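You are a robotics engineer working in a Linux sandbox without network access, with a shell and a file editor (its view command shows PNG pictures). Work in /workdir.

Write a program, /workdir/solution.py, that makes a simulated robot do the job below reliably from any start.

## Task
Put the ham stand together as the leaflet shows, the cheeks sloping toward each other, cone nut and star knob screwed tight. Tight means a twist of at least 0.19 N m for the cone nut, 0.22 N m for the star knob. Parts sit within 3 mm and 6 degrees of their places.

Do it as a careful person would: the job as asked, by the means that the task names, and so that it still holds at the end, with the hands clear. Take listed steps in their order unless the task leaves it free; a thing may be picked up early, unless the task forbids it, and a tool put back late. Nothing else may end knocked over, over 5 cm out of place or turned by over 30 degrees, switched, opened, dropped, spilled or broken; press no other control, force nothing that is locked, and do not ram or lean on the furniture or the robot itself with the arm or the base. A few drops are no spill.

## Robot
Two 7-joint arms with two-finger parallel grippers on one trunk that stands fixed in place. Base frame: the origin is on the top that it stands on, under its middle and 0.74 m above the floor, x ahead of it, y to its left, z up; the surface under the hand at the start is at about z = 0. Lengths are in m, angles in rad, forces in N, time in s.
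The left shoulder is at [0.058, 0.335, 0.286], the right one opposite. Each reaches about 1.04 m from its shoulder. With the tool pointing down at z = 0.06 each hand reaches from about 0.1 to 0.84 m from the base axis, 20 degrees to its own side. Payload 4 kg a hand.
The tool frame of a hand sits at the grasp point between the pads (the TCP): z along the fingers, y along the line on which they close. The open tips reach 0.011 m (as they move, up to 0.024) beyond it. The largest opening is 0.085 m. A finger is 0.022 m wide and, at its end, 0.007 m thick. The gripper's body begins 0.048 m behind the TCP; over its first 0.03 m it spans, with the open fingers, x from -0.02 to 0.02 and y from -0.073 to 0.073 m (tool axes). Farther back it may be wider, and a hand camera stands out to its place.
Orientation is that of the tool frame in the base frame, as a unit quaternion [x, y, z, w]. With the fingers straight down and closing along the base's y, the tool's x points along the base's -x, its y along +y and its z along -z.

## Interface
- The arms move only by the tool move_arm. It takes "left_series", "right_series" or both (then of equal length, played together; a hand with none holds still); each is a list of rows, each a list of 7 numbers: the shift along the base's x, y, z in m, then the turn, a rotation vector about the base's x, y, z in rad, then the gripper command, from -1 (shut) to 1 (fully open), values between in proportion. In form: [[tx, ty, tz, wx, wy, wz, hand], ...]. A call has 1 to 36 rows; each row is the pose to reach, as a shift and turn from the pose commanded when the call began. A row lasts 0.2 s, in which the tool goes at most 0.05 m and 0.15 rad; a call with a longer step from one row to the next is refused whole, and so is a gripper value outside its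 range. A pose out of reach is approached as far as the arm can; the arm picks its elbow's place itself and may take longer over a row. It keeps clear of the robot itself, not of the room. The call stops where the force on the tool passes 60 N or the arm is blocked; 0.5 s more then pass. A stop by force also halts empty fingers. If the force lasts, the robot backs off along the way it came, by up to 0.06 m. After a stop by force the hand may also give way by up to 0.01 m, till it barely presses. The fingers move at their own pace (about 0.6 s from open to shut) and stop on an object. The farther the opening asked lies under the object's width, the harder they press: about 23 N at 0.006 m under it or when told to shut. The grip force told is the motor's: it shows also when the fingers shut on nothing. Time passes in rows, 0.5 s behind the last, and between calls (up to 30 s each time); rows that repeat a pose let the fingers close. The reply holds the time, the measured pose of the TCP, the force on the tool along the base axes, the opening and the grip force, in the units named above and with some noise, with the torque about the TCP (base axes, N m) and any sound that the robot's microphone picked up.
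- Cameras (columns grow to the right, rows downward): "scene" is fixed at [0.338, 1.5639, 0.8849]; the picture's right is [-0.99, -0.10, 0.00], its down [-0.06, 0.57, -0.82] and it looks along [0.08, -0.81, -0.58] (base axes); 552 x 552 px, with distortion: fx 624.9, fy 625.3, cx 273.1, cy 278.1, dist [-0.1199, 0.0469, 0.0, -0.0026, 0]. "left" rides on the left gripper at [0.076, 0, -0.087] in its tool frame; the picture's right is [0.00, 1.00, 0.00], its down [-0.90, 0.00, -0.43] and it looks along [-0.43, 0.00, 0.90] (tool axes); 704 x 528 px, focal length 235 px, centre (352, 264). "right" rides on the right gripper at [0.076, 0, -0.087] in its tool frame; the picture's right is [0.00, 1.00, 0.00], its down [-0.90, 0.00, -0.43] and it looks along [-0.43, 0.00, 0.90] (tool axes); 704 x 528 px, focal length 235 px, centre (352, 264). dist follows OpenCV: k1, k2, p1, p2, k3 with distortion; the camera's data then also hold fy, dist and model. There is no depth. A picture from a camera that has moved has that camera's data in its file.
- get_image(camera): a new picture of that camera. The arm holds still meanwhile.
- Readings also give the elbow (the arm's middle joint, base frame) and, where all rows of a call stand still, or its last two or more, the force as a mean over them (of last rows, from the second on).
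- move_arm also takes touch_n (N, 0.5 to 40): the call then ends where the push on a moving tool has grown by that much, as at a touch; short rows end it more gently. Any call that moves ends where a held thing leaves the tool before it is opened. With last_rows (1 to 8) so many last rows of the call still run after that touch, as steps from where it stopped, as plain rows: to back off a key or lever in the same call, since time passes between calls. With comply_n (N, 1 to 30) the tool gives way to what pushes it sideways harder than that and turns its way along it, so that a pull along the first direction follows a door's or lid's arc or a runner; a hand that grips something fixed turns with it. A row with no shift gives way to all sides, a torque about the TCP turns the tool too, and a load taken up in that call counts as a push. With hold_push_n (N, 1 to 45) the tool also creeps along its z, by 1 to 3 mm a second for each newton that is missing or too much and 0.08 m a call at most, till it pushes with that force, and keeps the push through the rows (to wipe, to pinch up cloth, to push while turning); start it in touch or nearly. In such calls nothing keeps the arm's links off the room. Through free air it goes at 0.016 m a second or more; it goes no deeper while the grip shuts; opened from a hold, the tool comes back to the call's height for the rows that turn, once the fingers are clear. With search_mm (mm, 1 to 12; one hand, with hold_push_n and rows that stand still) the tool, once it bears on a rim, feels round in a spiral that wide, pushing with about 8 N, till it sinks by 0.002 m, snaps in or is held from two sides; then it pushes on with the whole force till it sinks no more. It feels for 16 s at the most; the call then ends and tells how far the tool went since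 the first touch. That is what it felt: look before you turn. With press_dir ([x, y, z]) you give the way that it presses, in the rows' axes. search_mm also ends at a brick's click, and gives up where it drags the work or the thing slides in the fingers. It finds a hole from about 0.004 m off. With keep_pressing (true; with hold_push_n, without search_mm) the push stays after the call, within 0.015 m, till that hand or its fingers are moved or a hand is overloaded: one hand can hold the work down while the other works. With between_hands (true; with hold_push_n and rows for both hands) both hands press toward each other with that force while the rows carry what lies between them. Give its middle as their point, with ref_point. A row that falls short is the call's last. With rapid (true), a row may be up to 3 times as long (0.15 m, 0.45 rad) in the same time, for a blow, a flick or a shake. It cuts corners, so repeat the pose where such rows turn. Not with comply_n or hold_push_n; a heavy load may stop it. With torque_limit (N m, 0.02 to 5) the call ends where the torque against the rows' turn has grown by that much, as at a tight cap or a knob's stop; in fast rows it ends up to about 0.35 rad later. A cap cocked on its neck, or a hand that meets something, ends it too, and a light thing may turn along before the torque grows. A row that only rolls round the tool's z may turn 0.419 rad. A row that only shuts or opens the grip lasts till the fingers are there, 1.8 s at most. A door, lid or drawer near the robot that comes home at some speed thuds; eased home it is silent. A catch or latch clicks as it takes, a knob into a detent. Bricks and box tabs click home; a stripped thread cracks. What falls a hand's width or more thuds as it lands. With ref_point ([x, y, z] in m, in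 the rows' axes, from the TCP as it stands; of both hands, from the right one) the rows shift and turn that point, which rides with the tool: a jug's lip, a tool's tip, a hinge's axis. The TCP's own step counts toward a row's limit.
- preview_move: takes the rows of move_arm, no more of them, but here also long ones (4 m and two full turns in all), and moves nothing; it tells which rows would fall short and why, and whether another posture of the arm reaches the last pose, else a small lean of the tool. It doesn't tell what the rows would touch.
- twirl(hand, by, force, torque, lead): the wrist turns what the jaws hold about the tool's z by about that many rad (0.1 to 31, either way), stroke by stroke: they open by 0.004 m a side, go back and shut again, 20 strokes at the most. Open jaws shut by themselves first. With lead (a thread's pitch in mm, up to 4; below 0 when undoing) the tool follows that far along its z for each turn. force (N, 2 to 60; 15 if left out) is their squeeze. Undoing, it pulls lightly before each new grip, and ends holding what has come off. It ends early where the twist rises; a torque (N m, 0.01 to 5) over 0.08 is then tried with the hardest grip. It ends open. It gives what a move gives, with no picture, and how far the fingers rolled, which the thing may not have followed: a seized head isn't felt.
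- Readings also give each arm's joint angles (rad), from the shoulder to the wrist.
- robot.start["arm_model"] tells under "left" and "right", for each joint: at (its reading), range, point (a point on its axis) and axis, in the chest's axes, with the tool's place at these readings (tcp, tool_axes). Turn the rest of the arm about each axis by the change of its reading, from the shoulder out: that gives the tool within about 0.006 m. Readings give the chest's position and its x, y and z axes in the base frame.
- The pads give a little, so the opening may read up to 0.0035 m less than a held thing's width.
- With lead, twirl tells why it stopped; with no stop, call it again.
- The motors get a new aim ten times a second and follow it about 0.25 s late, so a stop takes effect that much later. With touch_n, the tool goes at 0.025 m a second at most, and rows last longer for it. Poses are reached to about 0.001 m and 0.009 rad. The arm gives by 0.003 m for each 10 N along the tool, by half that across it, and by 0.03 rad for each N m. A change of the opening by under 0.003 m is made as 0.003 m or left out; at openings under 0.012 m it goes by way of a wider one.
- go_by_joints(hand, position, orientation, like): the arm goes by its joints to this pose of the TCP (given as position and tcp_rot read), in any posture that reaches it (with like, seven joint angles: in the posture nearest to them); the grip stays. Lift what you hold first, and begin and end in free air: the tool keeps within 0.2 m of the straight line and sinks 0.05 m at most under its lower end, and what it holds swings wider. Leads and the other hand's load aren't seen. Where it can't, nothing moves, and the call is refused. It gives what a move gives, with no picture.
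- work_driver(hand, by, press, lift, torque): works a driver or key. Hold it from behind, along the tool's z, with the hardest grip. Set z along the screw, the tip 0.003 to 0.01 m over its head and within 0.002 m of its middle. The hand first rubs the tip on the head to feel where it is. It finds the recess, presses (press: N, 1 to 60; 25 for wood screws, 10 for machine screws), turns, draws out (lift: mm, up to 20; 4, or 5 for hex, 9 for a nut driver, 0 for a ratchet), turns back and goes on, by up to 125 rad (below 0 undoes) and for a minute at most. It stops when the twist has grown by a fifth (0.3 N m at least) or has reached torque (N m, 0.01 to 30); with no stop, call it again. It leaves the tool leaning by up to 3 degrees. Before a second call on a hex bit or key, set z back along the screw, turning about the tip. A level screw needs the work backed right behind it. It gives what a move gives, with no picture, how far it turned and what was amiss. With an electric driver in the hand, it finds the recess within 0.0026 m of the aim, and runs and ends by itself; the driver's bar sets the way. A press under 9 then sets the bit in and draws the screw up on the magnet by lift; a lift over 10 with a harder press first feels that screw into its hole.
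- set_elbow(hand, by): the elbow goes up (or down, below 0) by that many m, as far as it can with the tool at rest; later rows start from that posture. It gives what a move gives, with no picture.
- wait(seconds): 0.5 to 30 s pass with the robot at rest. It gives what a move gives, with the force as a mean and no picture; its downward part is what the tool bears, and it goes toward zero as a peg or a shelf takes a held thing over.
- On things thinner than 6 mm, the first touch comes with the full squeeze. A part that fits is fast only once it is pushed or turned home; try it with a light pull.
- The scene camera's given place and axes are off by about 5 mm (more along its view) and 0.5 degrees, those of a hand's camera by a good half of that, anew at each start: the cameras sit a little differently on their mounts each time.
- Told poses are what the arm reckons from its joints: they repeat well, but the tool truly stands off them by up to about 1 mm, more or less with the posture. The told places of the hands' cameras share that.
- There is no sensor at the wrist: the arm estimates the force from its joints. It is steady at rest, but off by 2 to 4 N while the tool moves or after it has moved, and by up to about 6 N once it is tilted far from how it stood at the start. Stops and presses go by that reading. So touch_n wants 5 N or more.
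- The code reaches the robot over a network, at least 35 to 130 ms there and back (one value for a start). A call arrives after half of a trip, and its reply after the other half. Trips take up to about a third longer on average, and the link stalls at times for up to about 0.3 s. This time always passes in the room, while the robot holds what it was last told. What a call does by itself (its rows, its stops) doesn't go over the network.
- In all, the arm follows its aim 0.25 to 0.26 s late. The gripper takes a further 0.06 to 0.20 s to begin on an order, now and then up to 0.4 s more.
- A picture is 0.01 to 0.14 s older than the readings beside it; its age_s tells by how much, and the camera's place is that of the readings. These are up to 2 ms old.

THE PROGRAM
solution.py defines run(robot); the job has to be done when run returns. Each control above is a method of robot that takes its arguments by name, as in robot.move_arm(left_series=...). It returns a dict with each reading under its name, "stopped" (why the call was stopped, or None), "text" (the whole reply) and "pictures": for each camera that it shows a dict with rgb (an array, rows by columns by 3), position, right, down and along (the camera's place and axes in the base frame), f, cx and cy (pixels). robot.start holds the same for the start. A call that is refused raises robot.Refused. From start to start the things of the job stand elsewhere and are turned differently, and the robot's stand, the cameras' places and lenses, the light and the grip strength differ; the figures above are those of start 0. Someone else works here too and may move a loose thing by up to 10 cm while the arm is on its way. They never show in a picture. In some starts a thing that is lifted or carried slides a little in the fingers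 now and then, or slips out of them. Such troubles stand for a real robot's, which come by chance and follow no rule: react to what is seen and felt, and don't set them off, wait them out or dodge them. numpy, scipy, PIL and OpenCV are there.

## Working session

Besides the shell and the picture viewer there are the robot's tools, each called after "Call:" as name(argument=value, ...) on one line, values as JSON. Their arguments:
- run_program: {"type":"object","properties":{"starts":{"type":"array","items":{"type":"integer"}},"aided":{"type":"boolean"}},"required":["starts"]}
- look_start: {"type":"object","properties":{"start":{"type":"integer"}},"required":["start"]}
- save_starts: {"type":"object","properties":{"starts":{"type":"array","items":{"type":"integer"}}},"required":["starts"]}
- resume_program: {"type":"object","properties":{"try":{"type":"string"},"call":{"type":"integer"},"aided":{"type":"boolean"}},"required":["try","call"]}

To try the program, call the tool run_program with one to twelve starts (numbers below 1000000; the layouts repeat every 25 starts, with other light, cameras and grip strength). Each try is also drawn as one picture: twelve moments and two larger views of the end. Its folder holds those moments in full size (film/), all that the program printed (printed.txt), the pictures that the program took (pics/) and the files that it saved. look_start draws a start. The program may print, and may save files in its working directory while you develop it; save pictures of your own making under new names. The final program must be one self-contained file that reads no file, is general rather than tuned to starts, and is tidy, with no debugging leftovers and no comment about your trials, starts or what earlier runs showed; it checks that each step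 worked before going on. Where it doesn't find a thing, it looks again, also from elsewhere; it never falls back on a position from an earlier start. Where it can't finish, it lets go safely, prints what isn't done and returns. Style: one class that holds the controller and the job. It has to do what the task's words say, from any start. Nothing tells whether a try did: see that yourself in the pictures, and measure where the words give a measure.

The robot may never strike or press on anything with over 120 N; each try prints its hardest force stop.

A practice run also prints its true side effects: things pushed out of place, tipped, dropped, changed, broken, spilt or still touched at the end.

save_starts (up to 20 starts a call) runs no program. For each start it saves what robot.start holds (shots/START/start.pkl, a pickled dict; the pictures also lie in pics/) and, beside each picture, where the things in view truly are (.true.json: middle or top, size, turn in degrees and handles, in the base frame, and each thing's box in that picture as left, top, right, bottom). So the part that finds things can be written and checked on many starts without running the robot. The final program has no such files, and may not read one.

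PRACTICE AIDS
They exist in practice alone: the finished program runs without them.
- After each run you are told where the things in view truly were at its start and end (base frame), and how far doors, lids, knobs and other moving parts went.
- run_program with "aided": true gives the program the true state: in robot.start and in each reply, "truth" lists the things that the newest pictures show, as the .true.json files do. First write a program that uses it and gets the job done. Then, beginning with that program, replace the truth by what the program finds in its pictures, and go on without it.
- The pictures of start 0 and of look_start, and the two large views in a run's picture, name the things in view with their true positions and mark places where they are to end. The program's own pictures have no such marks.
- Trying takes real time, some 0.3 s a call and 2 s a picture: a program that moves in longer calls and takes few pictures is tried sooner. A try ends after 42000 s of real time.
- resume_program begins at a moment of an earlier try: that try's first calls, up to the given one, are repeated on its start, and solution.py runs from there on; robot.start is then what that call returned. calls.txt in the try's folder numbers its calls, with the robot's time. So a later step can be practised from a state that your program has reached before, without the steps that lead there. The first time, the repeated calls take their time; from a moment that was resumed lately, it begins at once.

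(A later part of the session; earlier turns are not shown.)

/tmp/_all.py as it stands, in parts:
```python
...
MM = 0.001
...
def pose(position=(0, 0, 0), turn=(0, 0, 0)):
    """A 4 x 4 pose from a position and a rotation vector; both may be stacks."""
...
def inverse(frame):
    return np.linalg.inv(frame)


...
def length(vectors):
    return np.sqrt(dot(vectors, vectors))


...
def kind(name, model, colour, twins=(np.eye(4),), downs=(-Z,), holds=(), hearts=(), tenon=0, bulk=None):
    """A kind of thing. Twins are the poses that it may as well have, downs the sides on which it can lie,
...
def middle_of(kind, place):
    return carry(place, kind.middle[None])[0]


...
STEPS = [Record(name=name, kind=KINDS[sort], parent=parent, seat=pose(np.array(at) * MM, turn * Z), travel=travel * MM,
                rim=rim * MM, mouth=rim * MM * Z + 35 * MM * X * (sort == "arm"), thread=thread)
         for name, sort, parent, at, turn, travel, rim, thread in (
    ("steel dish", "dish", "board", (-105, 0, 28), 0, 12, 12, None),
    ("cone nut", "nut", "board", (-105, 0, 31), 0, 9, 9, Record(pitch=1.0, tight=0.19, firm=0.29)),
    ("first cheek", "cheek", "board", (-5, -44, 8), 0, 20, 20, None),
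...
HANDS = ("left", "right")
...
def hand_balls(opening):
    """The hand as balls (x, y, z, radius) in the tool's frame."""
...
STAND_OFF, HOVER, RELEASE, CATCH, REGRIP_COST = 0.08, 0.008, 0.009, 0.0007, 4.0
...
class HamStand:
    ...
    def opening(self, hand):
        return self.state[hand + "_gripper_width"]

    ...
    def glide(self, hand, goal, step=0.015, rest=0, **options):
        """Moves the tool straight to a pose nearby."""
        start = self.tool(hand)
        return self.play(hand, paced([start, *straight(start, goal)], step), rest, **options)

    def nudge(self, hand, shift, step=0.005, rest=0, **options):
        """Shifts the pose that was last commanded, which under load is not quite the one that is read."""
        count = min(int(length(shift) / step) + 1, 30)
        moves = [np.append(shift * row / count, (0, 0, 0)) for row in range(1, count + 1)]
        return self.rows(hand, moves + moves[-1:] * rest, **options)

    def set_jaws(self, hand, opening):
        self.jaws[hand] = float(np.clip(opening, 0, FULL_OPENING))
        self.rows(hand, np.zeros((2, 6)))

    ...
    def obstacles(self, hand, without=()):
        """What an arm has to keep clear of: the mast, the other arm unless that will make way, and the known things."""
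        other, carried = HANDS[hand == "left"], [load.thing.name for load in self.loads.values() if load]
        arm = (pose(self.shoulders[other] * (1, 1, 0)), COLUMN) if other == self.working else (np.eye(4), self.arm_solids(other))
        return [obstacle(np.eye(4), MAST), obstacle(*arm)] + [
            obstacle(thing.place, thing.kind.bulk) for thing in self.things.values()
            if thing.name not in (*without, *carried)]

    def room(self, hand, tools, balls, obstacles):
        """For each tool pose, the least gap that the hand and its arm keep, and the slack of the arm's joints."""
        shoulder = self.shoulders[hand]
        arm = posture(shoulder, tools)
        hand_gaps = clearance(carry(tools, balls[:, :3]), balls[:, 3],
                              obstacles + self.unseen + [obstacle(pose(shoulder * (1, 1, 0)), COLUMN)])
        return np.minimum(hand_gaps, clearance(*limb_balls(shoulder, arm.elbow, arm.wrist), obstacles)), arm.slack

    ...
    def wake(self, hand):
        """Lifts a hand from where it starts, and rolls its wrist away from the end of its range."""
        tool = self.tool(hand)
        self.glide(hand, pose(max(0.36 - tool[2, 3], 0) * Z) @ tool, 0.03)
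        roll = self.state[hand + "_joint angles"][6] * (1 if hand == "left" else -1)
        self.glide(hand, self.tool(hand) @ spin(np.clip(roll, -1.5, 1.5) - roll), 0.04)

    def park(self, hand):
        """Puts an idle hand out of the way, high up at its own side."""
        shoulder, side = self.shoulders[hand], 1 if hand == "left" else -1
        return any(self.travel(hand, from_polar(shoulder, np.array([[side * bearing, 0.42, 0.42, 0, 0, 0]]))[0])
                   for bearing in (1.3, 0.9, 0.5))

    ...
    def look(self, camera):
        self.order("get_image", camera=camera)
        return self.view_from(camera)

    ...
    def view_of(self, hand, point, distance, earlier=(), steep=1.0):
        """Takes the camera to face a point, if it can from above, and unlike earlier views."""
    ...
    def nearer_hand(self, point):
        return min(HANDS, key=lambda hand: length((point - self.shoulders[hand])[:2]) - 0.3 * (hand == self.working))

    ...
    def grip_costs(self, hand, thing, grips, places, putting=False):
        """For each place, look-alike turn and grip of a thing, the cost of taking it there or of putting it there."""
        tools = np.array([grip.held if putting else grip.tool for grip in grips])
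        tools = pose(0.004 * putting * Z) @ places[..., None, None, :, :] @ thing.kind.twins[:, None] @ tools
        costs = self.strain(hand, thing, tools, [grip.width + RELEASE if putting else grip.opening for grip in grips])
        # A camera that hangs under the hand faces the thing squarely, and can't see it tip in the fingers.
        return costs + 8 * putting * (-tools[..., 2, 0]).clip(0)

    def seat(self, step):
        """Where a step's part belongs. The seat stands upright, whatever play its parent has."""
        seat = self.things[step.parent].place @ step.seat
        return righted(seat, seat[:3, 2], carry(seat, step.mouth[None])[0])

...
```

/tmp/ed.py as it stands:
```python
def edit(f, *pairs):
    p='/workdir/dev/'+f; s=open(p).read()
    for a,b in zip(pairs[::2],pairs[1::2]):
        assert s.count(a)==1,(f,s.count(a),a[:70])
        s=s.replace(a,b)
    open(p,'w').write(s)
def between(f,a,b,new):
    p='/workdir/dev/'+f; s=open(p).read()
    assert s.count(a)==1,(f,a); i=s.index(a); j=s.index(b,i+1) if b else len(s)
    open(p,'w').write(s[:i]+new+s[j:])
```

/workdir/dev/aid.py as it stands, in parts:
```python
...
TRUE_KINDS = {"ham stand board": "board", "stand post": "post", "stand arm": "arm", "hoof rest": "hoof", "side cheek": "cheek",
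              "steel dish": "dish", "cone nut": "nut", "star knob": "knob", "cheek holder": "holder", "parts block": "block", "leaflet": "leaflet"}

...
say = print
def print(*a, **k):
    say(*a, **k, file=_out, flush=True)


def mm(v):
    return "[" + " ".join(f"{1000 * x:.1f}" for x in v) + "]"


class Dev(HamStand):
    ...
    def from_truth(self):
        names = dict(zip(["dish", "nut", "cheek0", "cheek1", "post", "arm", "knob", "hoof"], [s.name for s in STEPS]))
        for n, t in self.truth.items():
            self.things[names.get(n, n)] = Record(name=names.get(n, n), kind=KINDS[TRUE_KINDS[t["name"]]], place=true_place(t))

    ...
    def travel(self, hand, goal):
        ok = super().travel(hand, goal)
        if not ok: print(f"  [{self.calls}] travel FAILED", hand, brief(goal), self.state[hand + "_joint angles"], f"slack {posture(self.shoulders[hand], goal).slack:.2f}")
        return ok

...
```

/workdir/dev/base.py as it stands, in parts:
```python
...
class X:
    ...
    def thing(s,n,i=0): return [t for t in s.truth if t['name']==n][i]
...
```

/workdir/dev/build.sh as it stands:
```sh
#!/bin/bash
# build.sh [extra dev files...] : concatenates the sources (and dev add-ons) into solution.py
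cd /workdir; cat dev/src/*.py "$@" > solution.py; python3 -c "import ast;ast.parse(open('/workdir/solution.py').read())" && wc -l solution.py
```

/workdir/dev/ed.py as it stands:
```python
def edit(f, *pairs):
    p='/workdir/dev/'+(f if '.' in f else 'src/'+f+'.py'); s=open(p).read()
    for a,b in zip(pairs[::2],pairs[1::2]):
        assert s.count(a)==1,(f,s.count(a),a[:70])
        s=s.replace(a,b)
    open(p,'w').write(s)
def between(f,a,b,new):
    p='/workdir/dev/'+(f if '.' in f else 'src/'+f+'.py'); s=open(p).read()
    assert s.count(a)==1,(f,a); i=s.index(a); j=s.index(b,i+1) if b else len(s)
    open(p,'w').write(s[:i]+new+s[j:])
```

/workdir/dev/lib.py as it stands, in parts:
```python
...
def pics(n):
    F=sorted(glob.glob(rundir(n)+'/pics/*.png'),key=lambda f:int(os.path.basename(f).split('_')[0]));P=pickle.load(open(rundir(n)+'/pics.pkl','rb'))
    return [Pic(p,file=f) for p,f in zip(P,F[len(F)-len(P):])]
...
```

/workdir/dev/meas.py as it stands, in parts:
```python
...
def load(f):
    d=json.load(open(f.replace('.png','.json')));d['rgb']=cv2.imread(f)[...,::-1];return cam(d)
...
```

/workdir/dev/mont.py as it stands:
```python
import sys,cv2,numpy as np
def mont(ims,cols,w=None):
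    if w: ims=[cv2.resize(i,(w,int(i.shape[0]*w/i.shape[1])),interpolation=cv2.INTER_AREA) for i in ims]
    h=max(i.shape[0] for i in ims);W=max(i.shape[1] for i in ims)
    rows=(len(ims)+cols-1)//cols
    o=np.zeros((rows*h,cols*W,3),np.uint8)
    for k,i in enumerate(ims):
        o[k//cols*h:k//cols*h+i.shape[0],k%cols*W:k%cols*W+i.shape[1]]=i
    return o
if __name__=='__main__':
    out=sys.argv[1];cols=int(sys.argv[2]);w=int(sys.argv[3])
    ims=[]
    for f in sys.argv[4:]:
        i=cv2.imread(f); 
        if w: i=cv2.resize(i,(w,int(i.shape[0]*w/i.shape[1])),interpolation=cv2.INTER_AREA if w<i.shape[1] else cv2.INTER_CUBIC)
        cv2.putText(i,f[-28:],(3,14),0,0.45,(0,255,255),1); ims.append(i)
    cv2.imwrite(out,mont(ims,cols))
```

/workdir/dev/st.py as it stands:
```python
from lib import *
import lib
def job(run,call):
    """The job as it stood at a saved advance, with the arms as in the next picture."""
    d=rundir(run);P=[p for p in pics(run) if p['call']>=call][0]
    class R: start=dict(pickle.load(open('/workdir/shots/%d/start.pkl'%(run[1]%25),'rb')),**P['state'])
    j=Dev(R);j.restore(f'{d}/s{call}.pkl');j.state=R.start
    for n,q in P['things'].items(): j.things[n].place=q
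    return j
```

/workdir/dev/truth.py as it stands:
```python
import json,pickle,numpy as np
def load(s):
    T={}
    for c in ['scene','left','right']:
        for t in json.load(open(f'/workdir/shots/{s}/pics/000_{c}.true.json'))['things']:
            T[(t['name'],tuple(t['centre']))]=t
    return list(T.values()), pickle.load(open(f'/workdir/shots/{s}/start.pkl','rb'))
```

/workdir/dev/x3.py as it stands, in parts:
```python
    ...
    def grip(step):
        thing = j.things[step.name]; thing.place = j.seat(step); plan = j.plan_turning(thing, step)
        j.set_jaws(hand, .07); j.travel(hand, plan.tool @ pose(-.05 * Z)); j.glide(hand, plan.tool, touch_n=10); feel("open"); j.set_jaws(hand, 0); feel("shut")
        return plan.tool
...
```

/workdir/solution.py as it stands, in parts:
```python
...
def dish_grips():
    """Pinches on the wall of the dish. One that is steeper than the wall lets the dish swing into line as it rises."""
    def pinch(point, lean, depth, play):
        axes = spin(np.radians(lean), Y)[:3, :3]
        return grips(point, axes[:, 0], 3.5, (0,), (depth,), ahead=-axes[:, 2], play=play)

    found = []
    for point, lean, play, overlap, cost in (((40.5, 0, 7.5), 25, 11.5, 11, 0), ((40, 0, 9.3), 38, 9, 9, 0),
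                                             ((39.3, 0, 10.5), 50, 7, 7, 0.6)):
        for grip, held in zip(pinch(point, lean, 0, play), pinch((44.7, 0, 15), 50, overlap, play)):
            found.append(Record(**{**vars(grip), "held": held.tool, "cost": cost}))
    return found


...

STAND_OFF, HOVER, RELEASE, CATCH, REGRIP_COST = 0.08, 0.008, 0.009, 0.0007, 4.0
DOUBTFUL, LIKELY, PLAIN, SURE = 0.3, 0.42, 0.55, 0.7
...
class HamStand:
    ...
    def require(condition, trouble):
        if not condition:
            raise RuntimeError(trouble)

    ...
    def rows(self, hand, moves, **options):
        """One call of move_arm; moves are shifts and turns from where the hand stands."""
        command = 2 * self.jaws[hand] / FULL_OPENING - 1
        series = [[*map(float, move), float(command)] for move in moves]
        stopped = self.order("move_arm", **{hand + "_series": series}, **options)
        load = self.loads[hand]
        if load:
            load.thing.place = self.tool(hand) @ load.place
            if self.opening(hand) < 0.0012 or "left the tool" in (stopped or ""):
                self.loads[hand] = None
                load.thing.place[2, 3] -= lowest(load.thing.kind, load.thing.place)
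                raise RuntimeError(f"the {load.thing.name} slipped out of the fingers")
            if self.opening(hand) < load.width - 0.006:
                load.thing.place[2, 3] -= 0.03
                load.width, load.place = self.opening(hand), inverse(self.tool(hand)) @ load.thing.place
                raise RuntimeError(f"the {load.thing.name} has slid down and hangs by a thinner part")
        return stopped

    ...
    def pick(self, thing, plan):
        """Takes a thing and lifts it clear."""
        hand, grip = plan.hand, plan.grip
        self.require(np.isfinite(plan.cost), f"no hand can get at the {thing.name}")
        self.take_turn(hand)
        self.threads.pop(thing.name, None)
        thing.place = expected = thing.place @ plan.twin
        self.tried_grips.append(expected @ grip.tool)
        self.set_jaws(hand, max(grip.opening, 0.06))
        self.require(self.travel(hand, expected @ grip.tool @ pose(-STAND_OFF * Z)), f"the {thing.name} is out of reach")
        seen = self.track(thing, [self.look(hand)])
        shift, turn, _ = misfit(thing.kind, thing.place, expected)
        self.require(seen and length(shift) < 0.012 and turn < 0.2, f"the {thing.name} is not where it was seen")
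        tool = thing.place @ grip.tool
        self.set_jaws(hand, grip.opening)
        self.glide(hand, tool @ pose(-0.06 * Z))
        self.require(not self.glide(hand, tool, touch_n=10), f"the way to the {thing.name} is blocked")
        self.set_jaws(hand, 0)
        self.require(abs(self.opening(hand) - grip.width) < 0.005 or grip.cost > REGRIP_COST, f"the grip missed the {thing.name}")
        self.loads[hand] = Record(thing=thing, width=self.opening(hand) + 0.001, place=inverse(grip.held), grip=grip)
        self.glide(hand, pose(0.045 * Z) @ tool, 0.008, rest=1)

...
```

```bash
cd /workdir/dev; cat > x6.py <<'E'


class Pinch(Dev):
    def work(self):
        self.look("scene"); self.from_truth(); self.unseen = []
        for hand in HANDS: self.wake(hand)
        dish, step = self.things["steel dish"], STEPS[0]
        hand = self.nearer_hand(dish.place[:3, 3]); self.park(HANDS[hand == "left"]); self.working = hand
        self.view_of(hand, self.things["board"].place[:3, 3], 0.42); self.from_truth()
        dish = self.things["steel dish"]
        self.view_of(hand, dish.place[:3, 3], 0.3)
        for index, lean in ((2, 38), (0, 25), (4, 50)):
            for off in (-5, -3.5, -2, 0, 2, 3.5):
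                self.look(hand); t = self.truth["dish"]
                if t["tilt"] > 3: say("tilted", t); return
                dish.place = pose((*t["centre"][:2], 0))
                grips = dish.kind.grips[index:index + 2]
                costs = self.grip_costs(hand, dish, grips, dish.place)
                if not np.isfinite(costs.min()): say(lean, "unreachable"); break
                twin, g = np.unravel_index(costs.argmin(), costs.shape); grip = grips[g]
                tool = dish.place @ dish.kind.twins[twin] @ pose(off * MM * X) @ grip.tool
                self.set_jaws(hand, grip.opening)
                self.travel(hand, tool @ pose(-STAND_OFF * Z))
                self.glide(hand, tool @ pose(-0.06 * Z))
                stop = self.glide(hand, tool, touch_n=10)
                self.look(hand); moved = np.subtract(self.truth["dish"]["centre"], t["centre"])
                self.set_jaws(hand, 0); w0 = self.opening(hand)
                self.glide(hand, pose(0.045 * Z) @ tool, 0.008, rest=1); self.look(hand)
                want = middle_of(dish.kind, self.tool(hand) @ inverse(grip.held))
                off_hand = self.tool(hand)[:3, :3].T @ (self.truth["dish"]["centre"] - want)
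                say(f"lean {lean} off {off} stop {bool(stop)} pushed {length(moved)*1e3:.0f} w {w0*1e3:.1f}->{self.opening(hand)*1e3:.1f} inhand {mm(off_hand)} tilt {self.truth['dish']['tilt']}")
                if self.opening(hand) > 0.0012:
                    self.glide(hand, pose(0.012 * Z) @ tool); self.nudge(hand, -0.012 * Z, 0.002, touch_n=6)
                self.set_jaws(hand, grip.opening); self.glide(hand, self.tool(hand) @ pose(-STAND_OFF * Z), 0.01, rest=1)


def run(robot):
    j = Pinch(robot)
    try: j.work()
    except Exception: say(traceback.format_exc()[-600:])
E
cd ..; dev/build.sh dev/aid.py dev/x6.py; cd runs/029_start200/pics; ls *.png | sort -n | sed -n '16,60p' | tr '\n' ' '; python3 - <<'E'
import json,glob,numpy as np
fs=sorted(glob.glob('/workdir/runs/029_start200/pics/*_left.json'),key=lambda f:int(f.split('/')[-1].split('_')[0]))
print()
for f in fs[13:50]:
    d=json.load(open(f));print(f.split('/')[-1][:3],np.round(d['position'],2),end=';')
E
```

```text
1980 solution.py
100_left.png 106_left.png 113_left.png 126_left.png 130_left.png 135_left.png 139_left.png 145_left.png 149_left.png 155_left.png 160_left.png 166_left.png 173_left.png 179_left.png 181_left.png 186_left.png 195_left.png 199_left.png 203_left.png 209_left.png 214_left.png 221_left.png 227_left.png 229_left.png 234_left.png 247_left.png 252_left.png 258_left.png 263_left.png 269_left.png 276_left.png 282_left.png 284_left.png 289_left.png 297_left.png 301_left.png 306_left.png 311_left.png 316_left.png 325_left.png 331_left.png 333_left.png 336_left.png 348_left.png 353_left.png 
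100 [0.46 0.69 0.21];106 [0.58 0.64 0.2 ];113 [0.51 0.86 0.16];126 [0.54 0.46 0.4 ];130 [0.5  0.38 0.34];135 [0.33 0.45 0.31];139 [0.46 0.69 0.22];145 [0.57 0.64 0.2 ];149 [0.62 0.72 0.2 ];155 [0.52 0.55 0.19];160 [0.58 0.61 0.21];166 [0.58 0.73 0.2 ];173 [0.44 0.74 0.16];179 [0.49 0.73 0.14];181 [0.49 0.73 0.18];186 [0.46 0.76 0.11];195 [0.45 0.44 0.42];199 [0.45 0.43 0.34];203 [0.45 0.24 0.31];209 [0.56 0.62 0.22];214 [0.56 0.74 0.2 ];221 [0.42 0.75 0.16];227 [0.44 0.71 0.14];229 [0.44 0.71 0.18];234 [0.43 0.71 0.11];247 [0.44 0.31 0.41];252 [0.44 0.33 0.34];258 [0.51 0.5  0.31];263 [0.56 0.68 0.21];269 [0.56 0.56 0.2 ];276 [0.43 0.76 0.16];282 [0.48 0.75 0.14];284 [0.48 0.75 0.18];289 [0.46 0.76 0.11];297 [0.45 0.44 0.42];301 [0.45 0.43 0.34];306 [0.45 0.24 0.31];
```

Call:
run_program(starts=[209,200,206], aided=true)

```text
start 209: the program ran to its end; ended at 280 s after 188 calls; force stops 0; side effects: none; picture: runs/031_start209/film.png
truly, at the start (base frame, m): ham stand board middle [0.585, -0.256, 0.02], turned -30.0 degrees; stand post middle [0.37, -0.131, 0.1], turned -135.0 degrees; stand arm middle [0.318, -0.286, 0.009], turned 5.0 degrees; hoof rest middle [0.14, -0.032, 0.049], turned 152.0 degrees; side cheek middle [0.852, -0.549, 0.039], turned 133.0 degrees; side cheek middle [0.552, -0.7, 0.039], turned 102.0 degrees; steel dish middle [0.438, -0.389, 0.008], turned -102.0 degrees; cone nut middle [0.491, -0.484, 0.014], turned 127.0 degrees; star knob middle [0.432, -0.066, 0.014], turned 58.0 degrees; leaflet middle [0.266, -0.565, 0.133], turned 139.0 degrees; cheek holder middle [0.65, -0.58, 0.013], turned 135.0 degrees
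truly, at the end (base frame, m): ham stand board middle [0.585, -0.256, 0.02], turned -30.0 degrees; stand post middle [0.37, -0.131, 0.1], turned -135.0 degrees; stand arm middle [0.318, -0.286, 0.009], turned 5.0 degrees; hoof rest middle [0.14, -0.032, 0.049], turned 152.0 degrees; side cheek middle [0.852, -0.549, 0.039], turned 133.0 degrees; side cheek middle [0.552, -0.7, 0.039], turned 102.0 degrees; steel dish middle [0.449, -0.379, 0.008], turned -106.0 degrees; cone nut middle [0.491, -0.484, 0.014], turned 127.0 degrees; star knob middle [0.432, -0.066, 0.014], turned 58.0 degrees; cheek holder middle [0.65, -0.58, 0.013], turned 135.0 degrees; leaflet middle [0.266, -0.565, 0.133], turned 139.0 degrees
lean 38 off -5 stop False pushed 0 w 4.7->4.0 inhand [0.6 -0.0 -2.4] tilt 10
lean 38 off -3.5 stop False pushed 0 w 4.3->3.6 inhand [0.8 -1.0 -0.0] tilt 10
lean 38 off -2 stop False pushed 0 w 4.3->4.0 inhand [0.8 -0.5 -0.4] tilt 10
lean 38 off 0 stop False pushed 0 w 4.3->3.6 inhand [1.0 0.2 0.9] tilt 10
lean 38 off 2 stop False pushed 0 w 3.6->3.2 inhand [-0.2 -0.5 1.9] tilt 9
lean 38 off 3.5 stop False pushed 0 w 4.0->3.2 inhand [-0.0 0.4 4.2] tilt 11
lean 25 off -5 stop False pushed 0 w 6.8->3.6 inhand [0.5 -0.6 -1.0] tilt 23
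lean 25 off -3.5 stop False pushed 0 w 6.8->3.6 inhand [0.8 -0.2 1.0] tilt 23
lean 25 off -2 stop False pushed 0 w 6.5->3.6 inhand [0.9 -0.5 1.0] tilt 23
lean 25 off 0 stop False pushed 0 w 6.5->3.6 inhand [0.8 -1.0 1.1] tilt 23
lean 25 off 2 stop False pushed 0 w 5.8->3.2 inhand [0.5 -0.4 2.0] tilt 23
lean 25 off 3.5 stop False pushed 0 w 5.8->3.2 inhand [0.6 -0.6 2.7] tilt 23
50 unreachable

start 200: the program ran to its end; ended at 384 s after 268 calls; force stops 0; side effects: none; picture: runs/031_start200/film.png
truly, at the start (base frame, m): ham stand board middle [0.445, 0.381, 0.02], turned -134.0 degrees; stand post middle [0.259, 0.25, 0.1], turned -168.0 degrees; stand arm middle [0.288, 0.487, 0.009], turned 53.0 degrees; hoof rest middle [0.218, 0.082, 0.049], turned -142.0 degrees; side cheek middle [0.774, 0.659, 0.039], turned 82.0 degrees; side cheek middle [0.662, 0.736, 0.039], turned 99.0 degrees; steel dish middle [0.497, 0.684, 0.008], turned 43.0 degrees; cone nut middle [0.744, 0.413, 0.014], turned -173.0 degrees; star knob middle [0.102, 0.049, 0.014], turned 161.0 degrees; cheek holder middle [0.651, 0.58, 0.013], turned -135.0 degrees; parts block middle [0.261, 0.116, 0.013], turned -142.0 degrees; leaflet middle [0.579, 0.158, 0.133], turned -130.0 degrees
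truly, at the end (base frame, m): ham stand board middle [0.445, 0.381, 0.02], turned -134.0 degrees; stand post middle [0.259, 0.25, 0.1], turned -168.0 degrees; hoof rest middle [0.218, 0.082, 0.049], turned -142.0 degrees; side cheek middle [0.774, 0.659, 0.039], turned 82.0 degrees; side cheek middle [0.662, 0.736, 0.039], turned 99.0 degrees; steel dish middle [0.489, 0.666, 0.008], turned 29.0 degrees; cone nut middle [0.744, 0.413, 0.014], turned -173.0 degrees; star knob middle [0.102, 0.049, 0.014], turned 161.0 degrees; cheek holder middle [0.651, 0.58, 0.013], turned -135.0 degrees; empty drink can middle [0.636, 1.061, 0.068], turned -66.0 degrees; empty drink can middle [0.827, 0.94, 0.068], turned 57.0 degrees
lean 38 off -5 stop False pushed 0 w 4.4->3.6 inhand [0.2 0.1 -0.5] tilt 12
lean 38 off -3.5 stop False pushed 0 w 4.7->3.9 inhand [-0.1 0.2 -2.2] tilt 11
lean 38 off -2 stop False pushed 0 w 4.4->3.6 inhand [0.1 0.3 1.4] tilt 12
lean 38 off 0 stop False pushed 0 w 3.9->3.6 inhand [-0.3 0.4 1.7] tilt 12
lean 38 off 2 stop False pushed 0 w 3.9->3.1 inhand [0.0 1.8 4.2] tilt 13
lean 38 off 3.5 stop False pushed 0 w 3.6->3.1 inhand [0.5 3.4 5.3] tilt 16
lean 25 off -5 stop False pushed 0 w 8.3->5.2 inhand [-0.2 -0.6 0.4] tilt 23
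lean 25 off -3.5 stop False pushed 0 w 8.3->5.2 inhand [0.6 0.3 1.3] tilt 23
lean 25 off -2 stop False pushed 0 w 8.3->5.2 inhand [-0.4 -0.8 0.9] tilt 23
lean 25 off 0 stop False pushed 0 w 8.1->5.2 inhand [-0.5 -0.3 1.9] tilt 23
lean 25 off 2 stop False pushed 0 w 8.3->5.2 inhand [0.5 -0.2 1.4] tilt 23
lean 25 off 3.5 stop False pushed 0 w 6.8->4.7 inhand [4.3 6.2 9.5] tilt 32
lean 50 off -5 stop False pushed 0 w 5.7->5.7 inhand [0.3 1.3 -4.2] tilt 0
lean 50 off -3.5 stop False pushed 0 w 5.2->5.2 inhand [0.2 1.5 -1.5] tilt 0
lean 50 off -2 stop False pushed 0 w 5.2->5.2 inhand [0.4 -0.4 -2.3] tilt 2
lean 50 off 0 stop False pushed 0 w 5.2->5.2 inhand [-0.2 -0.3 -1.6] tilt 2
lean 50 off 2 stop False pushed 0 w 5.2->5.2 inhand [-0.1 2.0 1.8] tilt 1
lean 50 off 3.5 stop False pushed 0 w 4.4->0.0 inhand [-1.3 5.9 11.9] tilt 0

start 206: the program ran to its end; ended at 384 s after 270 calls; force stops 0; side effects: none; picture: runs/031_start206/film.png
truly, at the start (base frame, m): ham stand board middle [0.545, -0.282, 0.02], turned 134.0 degrees; stand post middle [0.313, -0.275, 0.1], turned -54.0 degrees; stand arm middle [0.251, 0.021, 0.009], turned -116.0 degrees; hoof rest middle [0.146, -0.083, 0.049], turned 128.0 degrees; side cheek middle [0.768, -0.394, 0.039], turned 13.0 degrees; side cheek middle [0.833, -0.34, 0.039], turned 105.0 degrees; steel dish middle [0.427, -0.381, 0.008], turned 62.0 degrees; cone nut middle [0.567, -0.579, 0.014], turned -29.0 degrees; star knob middle [0.391, -0.066, 0.014], turned -19.0 degrees; leaflet middle [0.316, -0.538, 0.133], turned 139.0 degrees; cheek holder middle [0.686, -0.545, 0.013], turned 135.0 degrees
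truly, at the end (base frame, m): ham stand board middle [0.545, -0.282, 0.02], turned 134.0 degrees; stand post middle [0.313, -0.275, 0.1], turned -54.0 degrees; stand arm middle [0.251, 0.021, 0.009], turned -116.0 degrees; hoof rest middle [0.146, -0.083, 0.049], turned 128.0 degrees; side cheek middle [0.768, -0.394, 0.039], turned 13.0 degrees; side cheek middle [0.833, -0.34, 0.039], turned 105.0 degrees; steel dish middle [0.423, -0.381, 0.008], turned 67.0 degrees; cone nut middle [0.567, -0.579, 0.014], turned -29.0 degrees; star knob middle [0.391, -0.066, 0.014], turned -19.0 degrees; leaflet middle [0.316, -0.538, 0.133], turned 139.0 degrees; cheek holder middle [0.686, -0.545, 0.013], turned 135.0 degrees
lean 38 off -5 stop False pushed 0 w 4.8->4.0 inhand [-1.2 0.4 -1.6] tilt 11
lean 38 off -3.5 stop False pushed 0 w 4.8->4.0 inhand [-0.8 0.4 -1.4] tilt 11
lean 38 off -2 stop False pushed 0 w 4.8->4.0 inhand [-0.7 0.2 -0.5] tilt 11
lean 38 off 0 stop False pushed 0 w 4.4->3.6 inhand [0.3 0.2 0.6] tilt 11
lean 38 off 2 stop False pushed 0 w 4.0->3.2 inhand [-0.6 3.0 4.8] tilt 14
lean 38 off 3.5 stop False pushed 0 w 3.6->0.0 inhand [0.6 14.7 32.6] tilt 0
lean 25 off -5 stop False pushed 0 w 8.5->5.2 inhand [-0.3 -0.9 0.3] tilt 23
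lean 25 off -3.5 stop False pushed 0 w 8.5->5.2 inhand [0.1 -0.9 0.9] tilt 23
lean 25 off -2 stop False pushed 0 w 8.1->5.2 inhand [-0.5 -1.1 2.2] tilt 23
lean 25 off 0 stop False pushed 0 w 7.5->5.2 inhand [-0.4 -0.9 2.7] tilt 23
lean 25 off 2 stop False pushed 0 w 7.5->4.8 inhand [-1.0 -1.0 2.5] tilt 23
lean 25 off 3.5 stop False pushed 0 w 6.8->4.8 inhand [-0.4 -0.1 5.9] tilt 24
lean 50 off -5 stop False pushed 0 w 4.8->4.8 inhand [-0.0 0.8 -4.0] tilt 0
lean 50 off -3.5 stop False pushed 0 w 4.4->4.4 inhand [-0.0 0.3 -2.5] tilt 1
lean 50 off -2 stop False pushed 0 w 4.4->4.4 inhand [0.0 0.8 -1.7] tilt 1
lean 50 off 0 stop False pushed 0 w 4.4->4.4 inhand [-0.7 0.5 1.0] tilt 1
lean 50 off 2 stop False pushed 0 w 3.6->0.0 inhand [1.2 12.4 17.3] tilt 0
lean 50 off 3.5 stop False pushed 0 w 4.4->0.0 inhand [1.0 27.0 27.6] tilt 0
```

```bash
cd /workdir; cp dev/solution_029.py solution.py; cd dev; python3 - <<'E'
from ed import *
edit('b_parts','(((40.5, 0, 7.5), 25, 11.5, 11, 0), ((40, 0, 9.3), 38, 9, 9, 0),','(((37.5, 0, 7.5), 25, 11.5, 11, 0), ((37, 0, 9.3), 38, 9, 9, 0),','((39.3, 0, 10.5), 50, 7, 7, 0.6)','((36.3, 0, 10.5), 50, 7, 7, 0.6)',
'''    """Pinches on the wall of the dish. One that is steeper than the wall lets the dish swing into line as it rises."""
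''','''    """Pinches on the wall of the dish. One that is steeper than the wall lets the dish swing into line as it rises.

    They aim a little inside the wall, so that the outer finger lifts the rim before the inner one can press it away.
    """
''')
edit('h_job','''        self.require(abs(self.opening(hand) - grip.width) < 0.005 or grip.cost > REGRIP_COST, f"the grip missed the {thing.name}")
''','''        fits = abs(self.opening(hand) - grip.width) < 0.006 or grip.cost > REGRIP_COST
        self.require(fits and self.opening(hand) > EMPTY, f"the grip missed the {thing.name}")
''')
edit('e_control','''STAND_OFF, HOVER, RELEASE, CATCH, REGRIP_COST = 0.08, 0.008, 0.009, 0.0007, 4.0''','''STAND_OFF, HOVER, RELEASE, CATCH, EMPTY, REGRIP_COST = 0.08, 0.008, 0.009, 0.0007, 0.0012, 4.0''',
'self.opening(hand) < 0.0012 or','self.opening(hand) < EMPTY or')
E
cd /workdir/runs/029_start200/pics; rm -f /workdir/v/a.png; python3 /workdir/dev/mont.py /workdir/v/a.png 3 520 113_left.png 149_left.png 173_left.png 179_left.png 181_left.png 186_left.png 221_left.png 227_left.png 229_left.png
```

```text
(no output)
```

View /workdir/v/a.png

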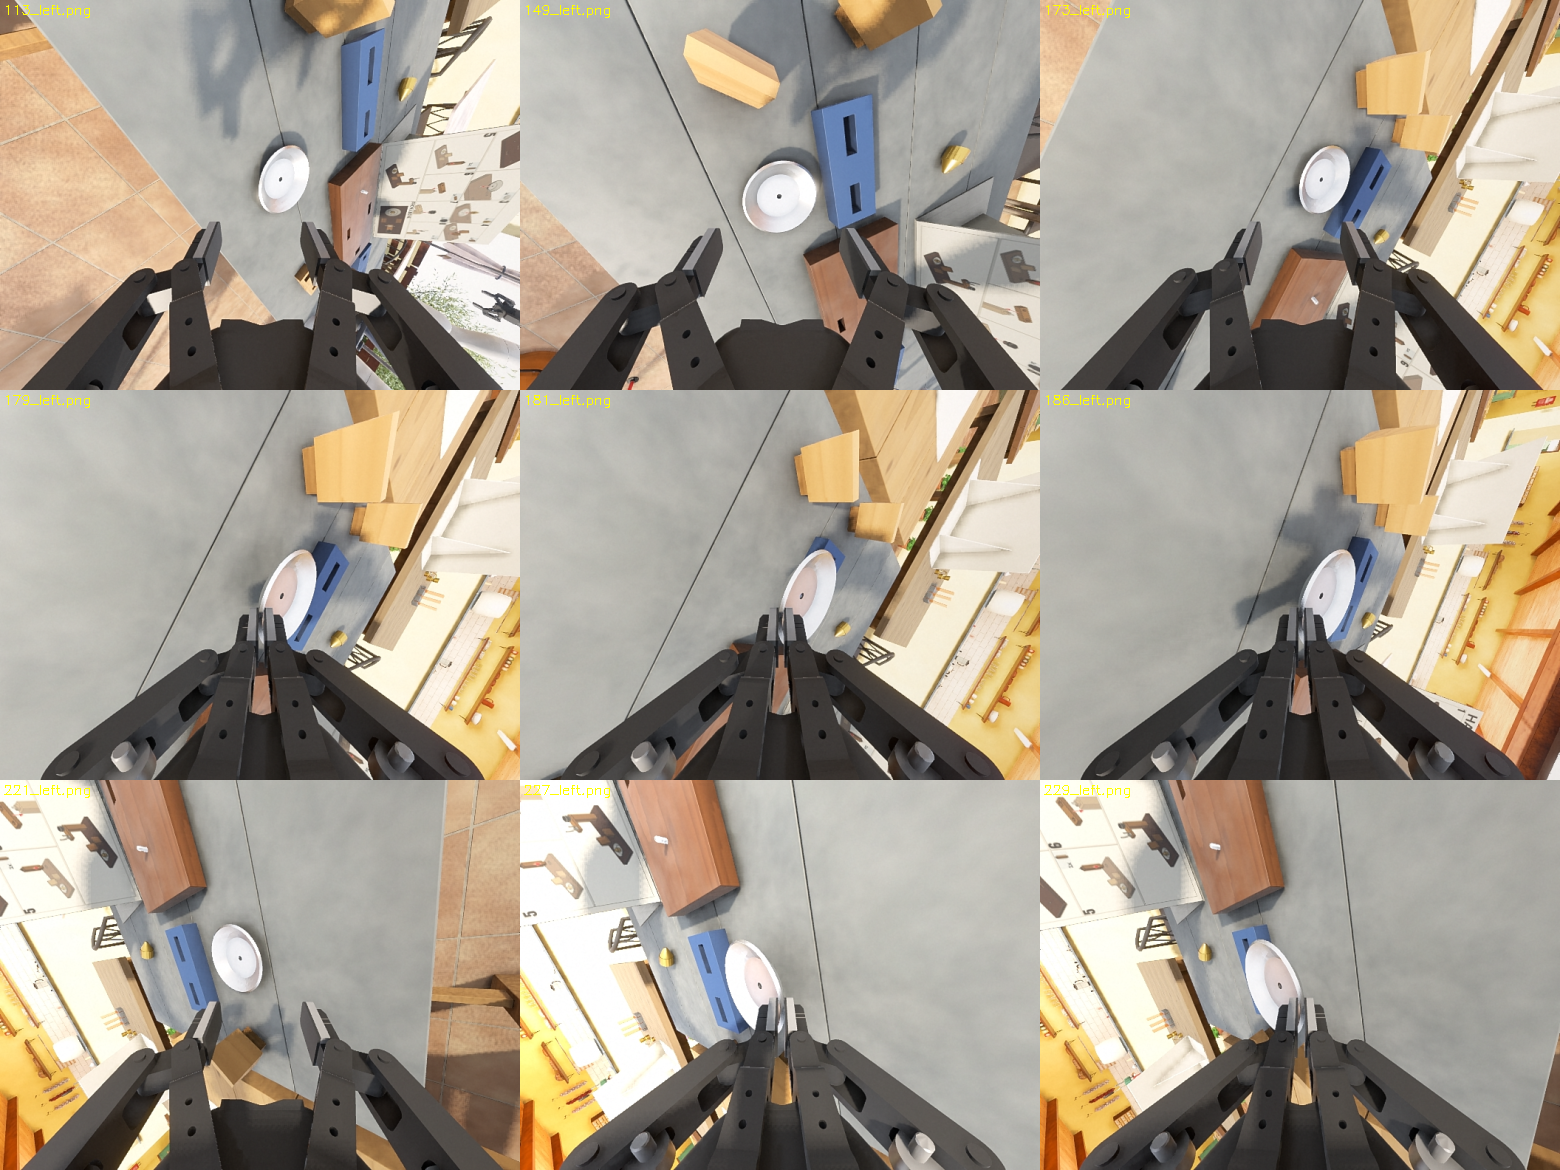

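```bash
cd /workdir; grep -B4 "TROUBLE.*no way to put" runs/02[68]*/log.txt | grep -v "trying again" | cut -c6-200; cd dev; cat > noway.py <<'E'
from st import *
import re
for d in sorted(glob.glob('/workdir/runs/02[68]*')):
    if not os.path.exists(d+'/pics.pkl'): continue
    n=(int(d.split('/')[-1][:3]),int(d.split('start')[1]))
    for m in re.finditer(r'TROUBLE (\d+) .*no way to put the (.*) there',open(d+'/log.txt').read()):
        c=int(m[1]);sv=max(int(os.path.basename(f)[1:-4]) for f in glob.glob(d+'/s*.pkl') if int(os.path.basename(f)[1:-4])<c)
        j=job(n,sv);p=[p for p in pics(n) if p['call']>c][0];hand=p['camera'];j.state={**j.state,**p['state']}
        for k,q in p['things'].items(): j.things[k].place=q
        step=[s for s in STEPS if s.name==m[2]][0];th=j.things[m[2]];held=inverse(th.place)@j.tool(hand);w=j.opening(hand)+.001
        obs=j.obstacles(hand,[th.name]);res=[]
        for h in (.002,step.travel+HOVER+.004):
            T=pose(h*Z)@j.seat(step)@th.kind.twins@held
            g,s=j.room(hand,np.stack([T,T@pose(-STAND_OFF*Z)]),hand_balls(w+RELEASE),obs);res.append((g.min(0),s.min(0)))
        g,s=np.min(res,0);ok=s>0
        say(n,c,m[2],'held',mm(held[:3,3]),held[:3,2].round(2),'w',round(w,4),'best gap with slack',g[ok].max().round(4) if ok.any() else None,'best slack',s.max().round(2))
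E
python3 noway.py
```

```text
028_start189/log.txt-    inhand cone nut merit 0.77 moved [-0.9 0.2 0.6] 9.4deg err [-0.7 3.9 0.3] tilt 81/90 dyaw 0 #129 0.3s
028_start189/log.txt-    inhand cone nut merit 0.98 moved [3.8 -0.7 -3.8] 9.2deg err [-0.7 0.1 2.3] tilt 9/10 dyaw 0 #130 0.5s
028_start189/log.txt-    track board 0.90/1 moved [0.3 -0.5 -0.3] [ 0.4 -0.1  0.1] err [-0.6 0.5 1.6] tilt 0/0 dyaw -0 #131
028_start189/log.txt:!! TROUBLE 631 RuntimeError: there is no way to put the cone nut there

028_start194/log.txt-    inhand cone nut merit 0.74 moved [1.2 -0.4 -2.5] 1.4deg err [1.6 -0.4 -0.5] tilt 1/10 dyaw 0 #44 0.4s
028_start194/log.txt-    track board 0.88/1 moved [-0.3 0.4 0.3] [ 0.1 -0.2  0.1] err [2.2 0.2 1.5] tilt 0/0 dyaw -1 #45
028_start194/log.txt-    inhand cone nut merit 0.89 moved [0.7 -0.1 -1.0] 10.7deg err [1.8 0.5 0.7] tilt 11/12 dyaw 0 #46 0.8s
028_start194/log.txt:!! TROUBLE 150 RuntimeError: there is no way to put the cone nut there

028_start199/log.txt-   plan hoof rest right cost 5.26 direct True grip [4.7 0.0 74.2] z[-0.5   0.   -0.87] w0.062 lean 30 2.4s
028_start199/log.txt-    track hoof rest 0.76/1 moved [0.0 0.3 -0.0] [0.  0.  0.2] err [0.2 0.6 -0.0] tilt 0/0 dyaw 0 #236
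028_start199/log.txt-    inhand hoof rest merit 0.53 moved [-0.2 0.2 1.6] 0.5deg err [1.0 0.1 -1.7] tilt 1/1 dyaw -0 #237 0.4s
028_start199/log.txt:!! TROUBLE 1004 RuntimeError: there is no way to put the hoof rest thereTraceback (most recent call last):
  File "/workdir/dev/noway.py", line 8, in <module>
    j=job(n,sv);p=[p for p in pics(n) if p['call']>c][0];hand=p['camera'];j.state={**j.state,**p['state']}
  File "/workdir/dev/st.py", line 7, in job
    j=Dev(R);j.restore(f'{d}/s{call}.pkl');j.state=R.start
  File "/tmp/_all.py", line 1808, in __init__
    super().__init__(robot)
    ~~~~~~~~~~~~~~~~^^^^^^^
  File "/tmp/_all.py", line 817, in __init__
    self.troubles = (RuntimeError, LookupError, robot.Refused)
                                                ^^^^^^^^^^^^^
AttributeError: type object 'R' has no attribute 'Refused'
```

```bash
cd /workdir/dev; sed -i 's/    class R: start=/    class R: Refused=OSError; start=/' st.py; python3 noway.py; cat mock.py | head -80
```

```text
(28, 189) 631 cone nut held [13.3 0.4 19.8] [-0.79  0.01 -0.62] w 0.0268 best gap with slack -0.0019 best slack 1.25
(28, 194) 150 cone nut held [12.3 0.7 22.4] [-0.78  0.01 -0.63] w 0.0283 best gap with slack -0.0005 best slack 0.06
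(28, 199) 1004 hoof rest held [5.4 -0.4 75.7] [-0.5   0.01 -0.87] w 0.0624 best gap with slack -0.0013 best slack 1.45
"""Crude offline stand-in for the robot: only for finding errors in the code. mock.py LAYOUT [slip rate] [seed]"""
import sys;sys.path.insert(0,'/workdir/dev')
from lib import *
import lib
from truth import load
INV={v:k for k,v in TRUE_KINDS.items()}
def rgb_of(m):
    w,g,l=np.add(MATERIALS[m][0],(0.02,0.015,4.8));mid=l-g/3
    return np.exp([mid+w/2,mid+g,mid-w/2])-6
_c=carry(spin(np.arange(33)*np.pi/16),np.array([(29,0,0),(46,0,13.7),(43.5,0,16.2),(28,0,3)]))
DISH=hulls([lathe((29,0),(28,3),count=32)]+[np.vstack(p) for p in zip(_c,_c[1:])])
class Mock:
    class Refused(Exception):pass
    def __init__(s,layout,slip,seed):
        T,st=load(layout);s.rng=np.random.default_rng(seed);s.slip=slip;s.st={k:v for k,v in st.items() if k!='pictures'};s.pic0=st['pictures']
        s.W=[Record(kind=KINDS[TRUE_KINDS[t['name']]],place=true_place(t)) for t in T if t['name'] in TRUE_KINDS]
        have=[w.kind.name for w in s.W]
        for k,p in(('knob',(.3,0.05,0)),('hoof',(.35,.15,0))):
            if k not in have:s.W.append(Record(kind=KINDS[k],place=pose(p)))
        for w in s.W:
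            if w.kind.name=='board':w.place[2,3]=0
        s.T={h:pose(st[h+'_position'],Rotation.from_quat(st[h+'_tcp_rot']).as_rotvec()) for h in HANDS};s.w={h:.085 for h in HANDS};s.held={h:None for h in HANDS}
        s.start=s.reply();s.start['pictures']={c:s.render(c) for c in('scene',)+HANDS}
    def get(s,n):return [w for w in s.W if w.kind.name==n][0]
    def reply(s,stopped=None,text=''):
        for h in HANDS:
            T=s.T[h];s.st.update({h+'_position':T[:3,3].copy(),h+'_tcp_rot':Rotation.from_matrix(T[:3,:3]).as_quat(),h+'_gripper_width':s.w[h],
              h+'_elbow':posture(np.array([.06,.33 if h=='left' else -.33,.286]),T).elbow})
        s.st['truth']=[dict(name=INV[w.kind.name],centre=carry(w.place,w.kind.middle[None])[0],yaw=np.degrees(heading(w.place[:3,0])),tilt=round(np.degrees(np.arccos(w.place[2,2].clip(-1,1))))) for w in s.W]
        return dict(s.st,text=text,stopped=stopped)
    def render(s,c):
        p=dict(s.pic0[c],dist=None)
        if c in HANDS:
            E=s.T[c]@CAMERA;p.update(position=E[:3,3],right=E[:3,0],down=E[:3,1],along=E[:3,2])
        v=make_view(p);H,W=v.rgb.shape[:2];im=np.zeros((H,W,3),np.float32)+rgb_of('table');D=np.full((H,W),9.,np.float32)
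        items=[(w.place,DISH if w.kind.name=='dish' else w.kind.model,w.kind.colour,w.kind) for w in s.W]
        if c in HANDS:items.append((s.T[c],hand_screens(s.w[c]),'black',None))
        for frame,m,col,kind in items:
            L=inverse(v.told)@frame
            for corners,planes in zip(m.solids,m.planes):
                cs,pl=carry(L,corners),np.float32(planes@inverse(L));px=project(v,cs)[0]
                lo,hi=(np.clip(e,0,v.size).astype(int) for e in(px.min(0)-1,px.max(0)+2))
                if cs[:,2].max()<.02 or (hi<=lo).any():continue
                R=np.float32(rays_of(v,*np.mgrid[lo[1]:hi[1],lo[0]:hi[0]][::-1]));r=np.moveaxis(R@pl[:,:3].T,-1,0)
                x=-pl[:,3,None,None]/np.where(r==0,1e-9,r);e=np.where(r<0,x,0);en=e.max(0);lv=np.where(r>=0,x,9).min(0)
                sl=np.s_[lo[1]:hi[1],lo[0]:hi[0]];hit=(en<lv)&(en<D[sl])&(en>0);D[sl][hit]=en[hit]
                sh=(.75+.3*(planes[:,:3]@frame[:3,:3].T)@(.5,.3,.9))[e.argmax(0)[hit]]
                if kind and kind.name in('board','arm','block','holder'):
                    q=carry(inverse(L),R[hit]*en[hit][:,None]);E=m.ends[(m.normals[:,0]==m.normals[:,1]).all(1)].reshape(-1,8,3)
                    for o in E:sh[((q>o.min(0)-(0,0,1e-4))&(q<o.max(0)+(0,0,1e-4))).all(1)]*=.5
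                im[sl][hit]=sh[:,None]*rgb_of(col)
        p['rgb']=(cv2.GaussianBlur(im,(0,0),.6)+s.rng.normal(size=im.shape)*1.5).clip(0,255).astype(np.uint8);return p
    def get_image(s,camera):return dict(text='',stopped=None,pictures={camera:s.render(camera)},truth=s.reply()['truth'])
    def set_elbow(s,**a):return s.reply()
    def floor(s,w):
        for st,tw in itertools.product(STEPS,folds(4)):
            if st.kind is w.kind:
                seat=s.get(st.parent).place@(tw if st.parent=='post' else np.eye(4))@st.seat;sh,turn,tw=misfit(w.kind,w.place,seat);d=length((w.place-seat)[:2,3])
                if turn<.1 and d<.012:
                    h=(st.rim-.003 if st.thread else 0) if d<.0008 else st.rim
                    return (w.place-seat)[2,3]-h,(pose(h*Z)@seat@tw if d<.0008 else None)
        return carry(w.place,w.kind.outline)[:,2].min(),None
    def drop(s,h,tumble):
        w=s.held[h][0];s.held[h]=None;seat=s.floor(w)[1]
        if seat is not None and not tumble:w.place=seat;return
        mid=carry(w.place,w.kind.middle[None])[0]*(1,1,0);rests=w.kind.rests
        if tumble:
            spot=mid
            for r in np.linspace(0.01,.2,200):
                spot=mid+s.rng.normal(size=3)*(r,r,0)
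                if clearance((spot+.02*Z)[None,None],0,[obstacle(o.place,o.kind.bulk) for o in s.W if o is not w],.2)[0]>min(.0199,w.kind.radius) and min(length(carry(o.place,o.kind.outline)[:,:2]-spot[:2]).min() for o in s.W if o is not w)>w.kind.radius:break
            w.place=pose(spot,s.rng.uniform(0,7)*Z)@rests[s.rng.integers(len(rests))]
        else:
            C=(spin(np.arange(360)*np.pi/180)[:,None,None]@rests[:,None]@w.kind.twins).reshape(-1,4,4);c=C[length(turn_between(C,w.place)).argmin()]
            w.place=pose(mid-carry(c,w.kind.middle[None])[0]*(1,1,0))@c
    def move_arm(s,touch_n=None,**a):
        for h in HANDS:
            if h+'_series' not in a:continue
            R=np.array(a[h+'_series']);D=np.vstack([np.zeros(7),R]);T0=s.T[h].copy()
            if not(len(R)<=36 and length(np.diff(D[:,:3],axis=0)).max()<.05 and length(turn_between(spin(1,D[:-1,3:6]),spin(1,D[1:,3:6]))).max()<.15 and abs(R[:,6]).max()<=1):raise ValueError(('refused',R))
```

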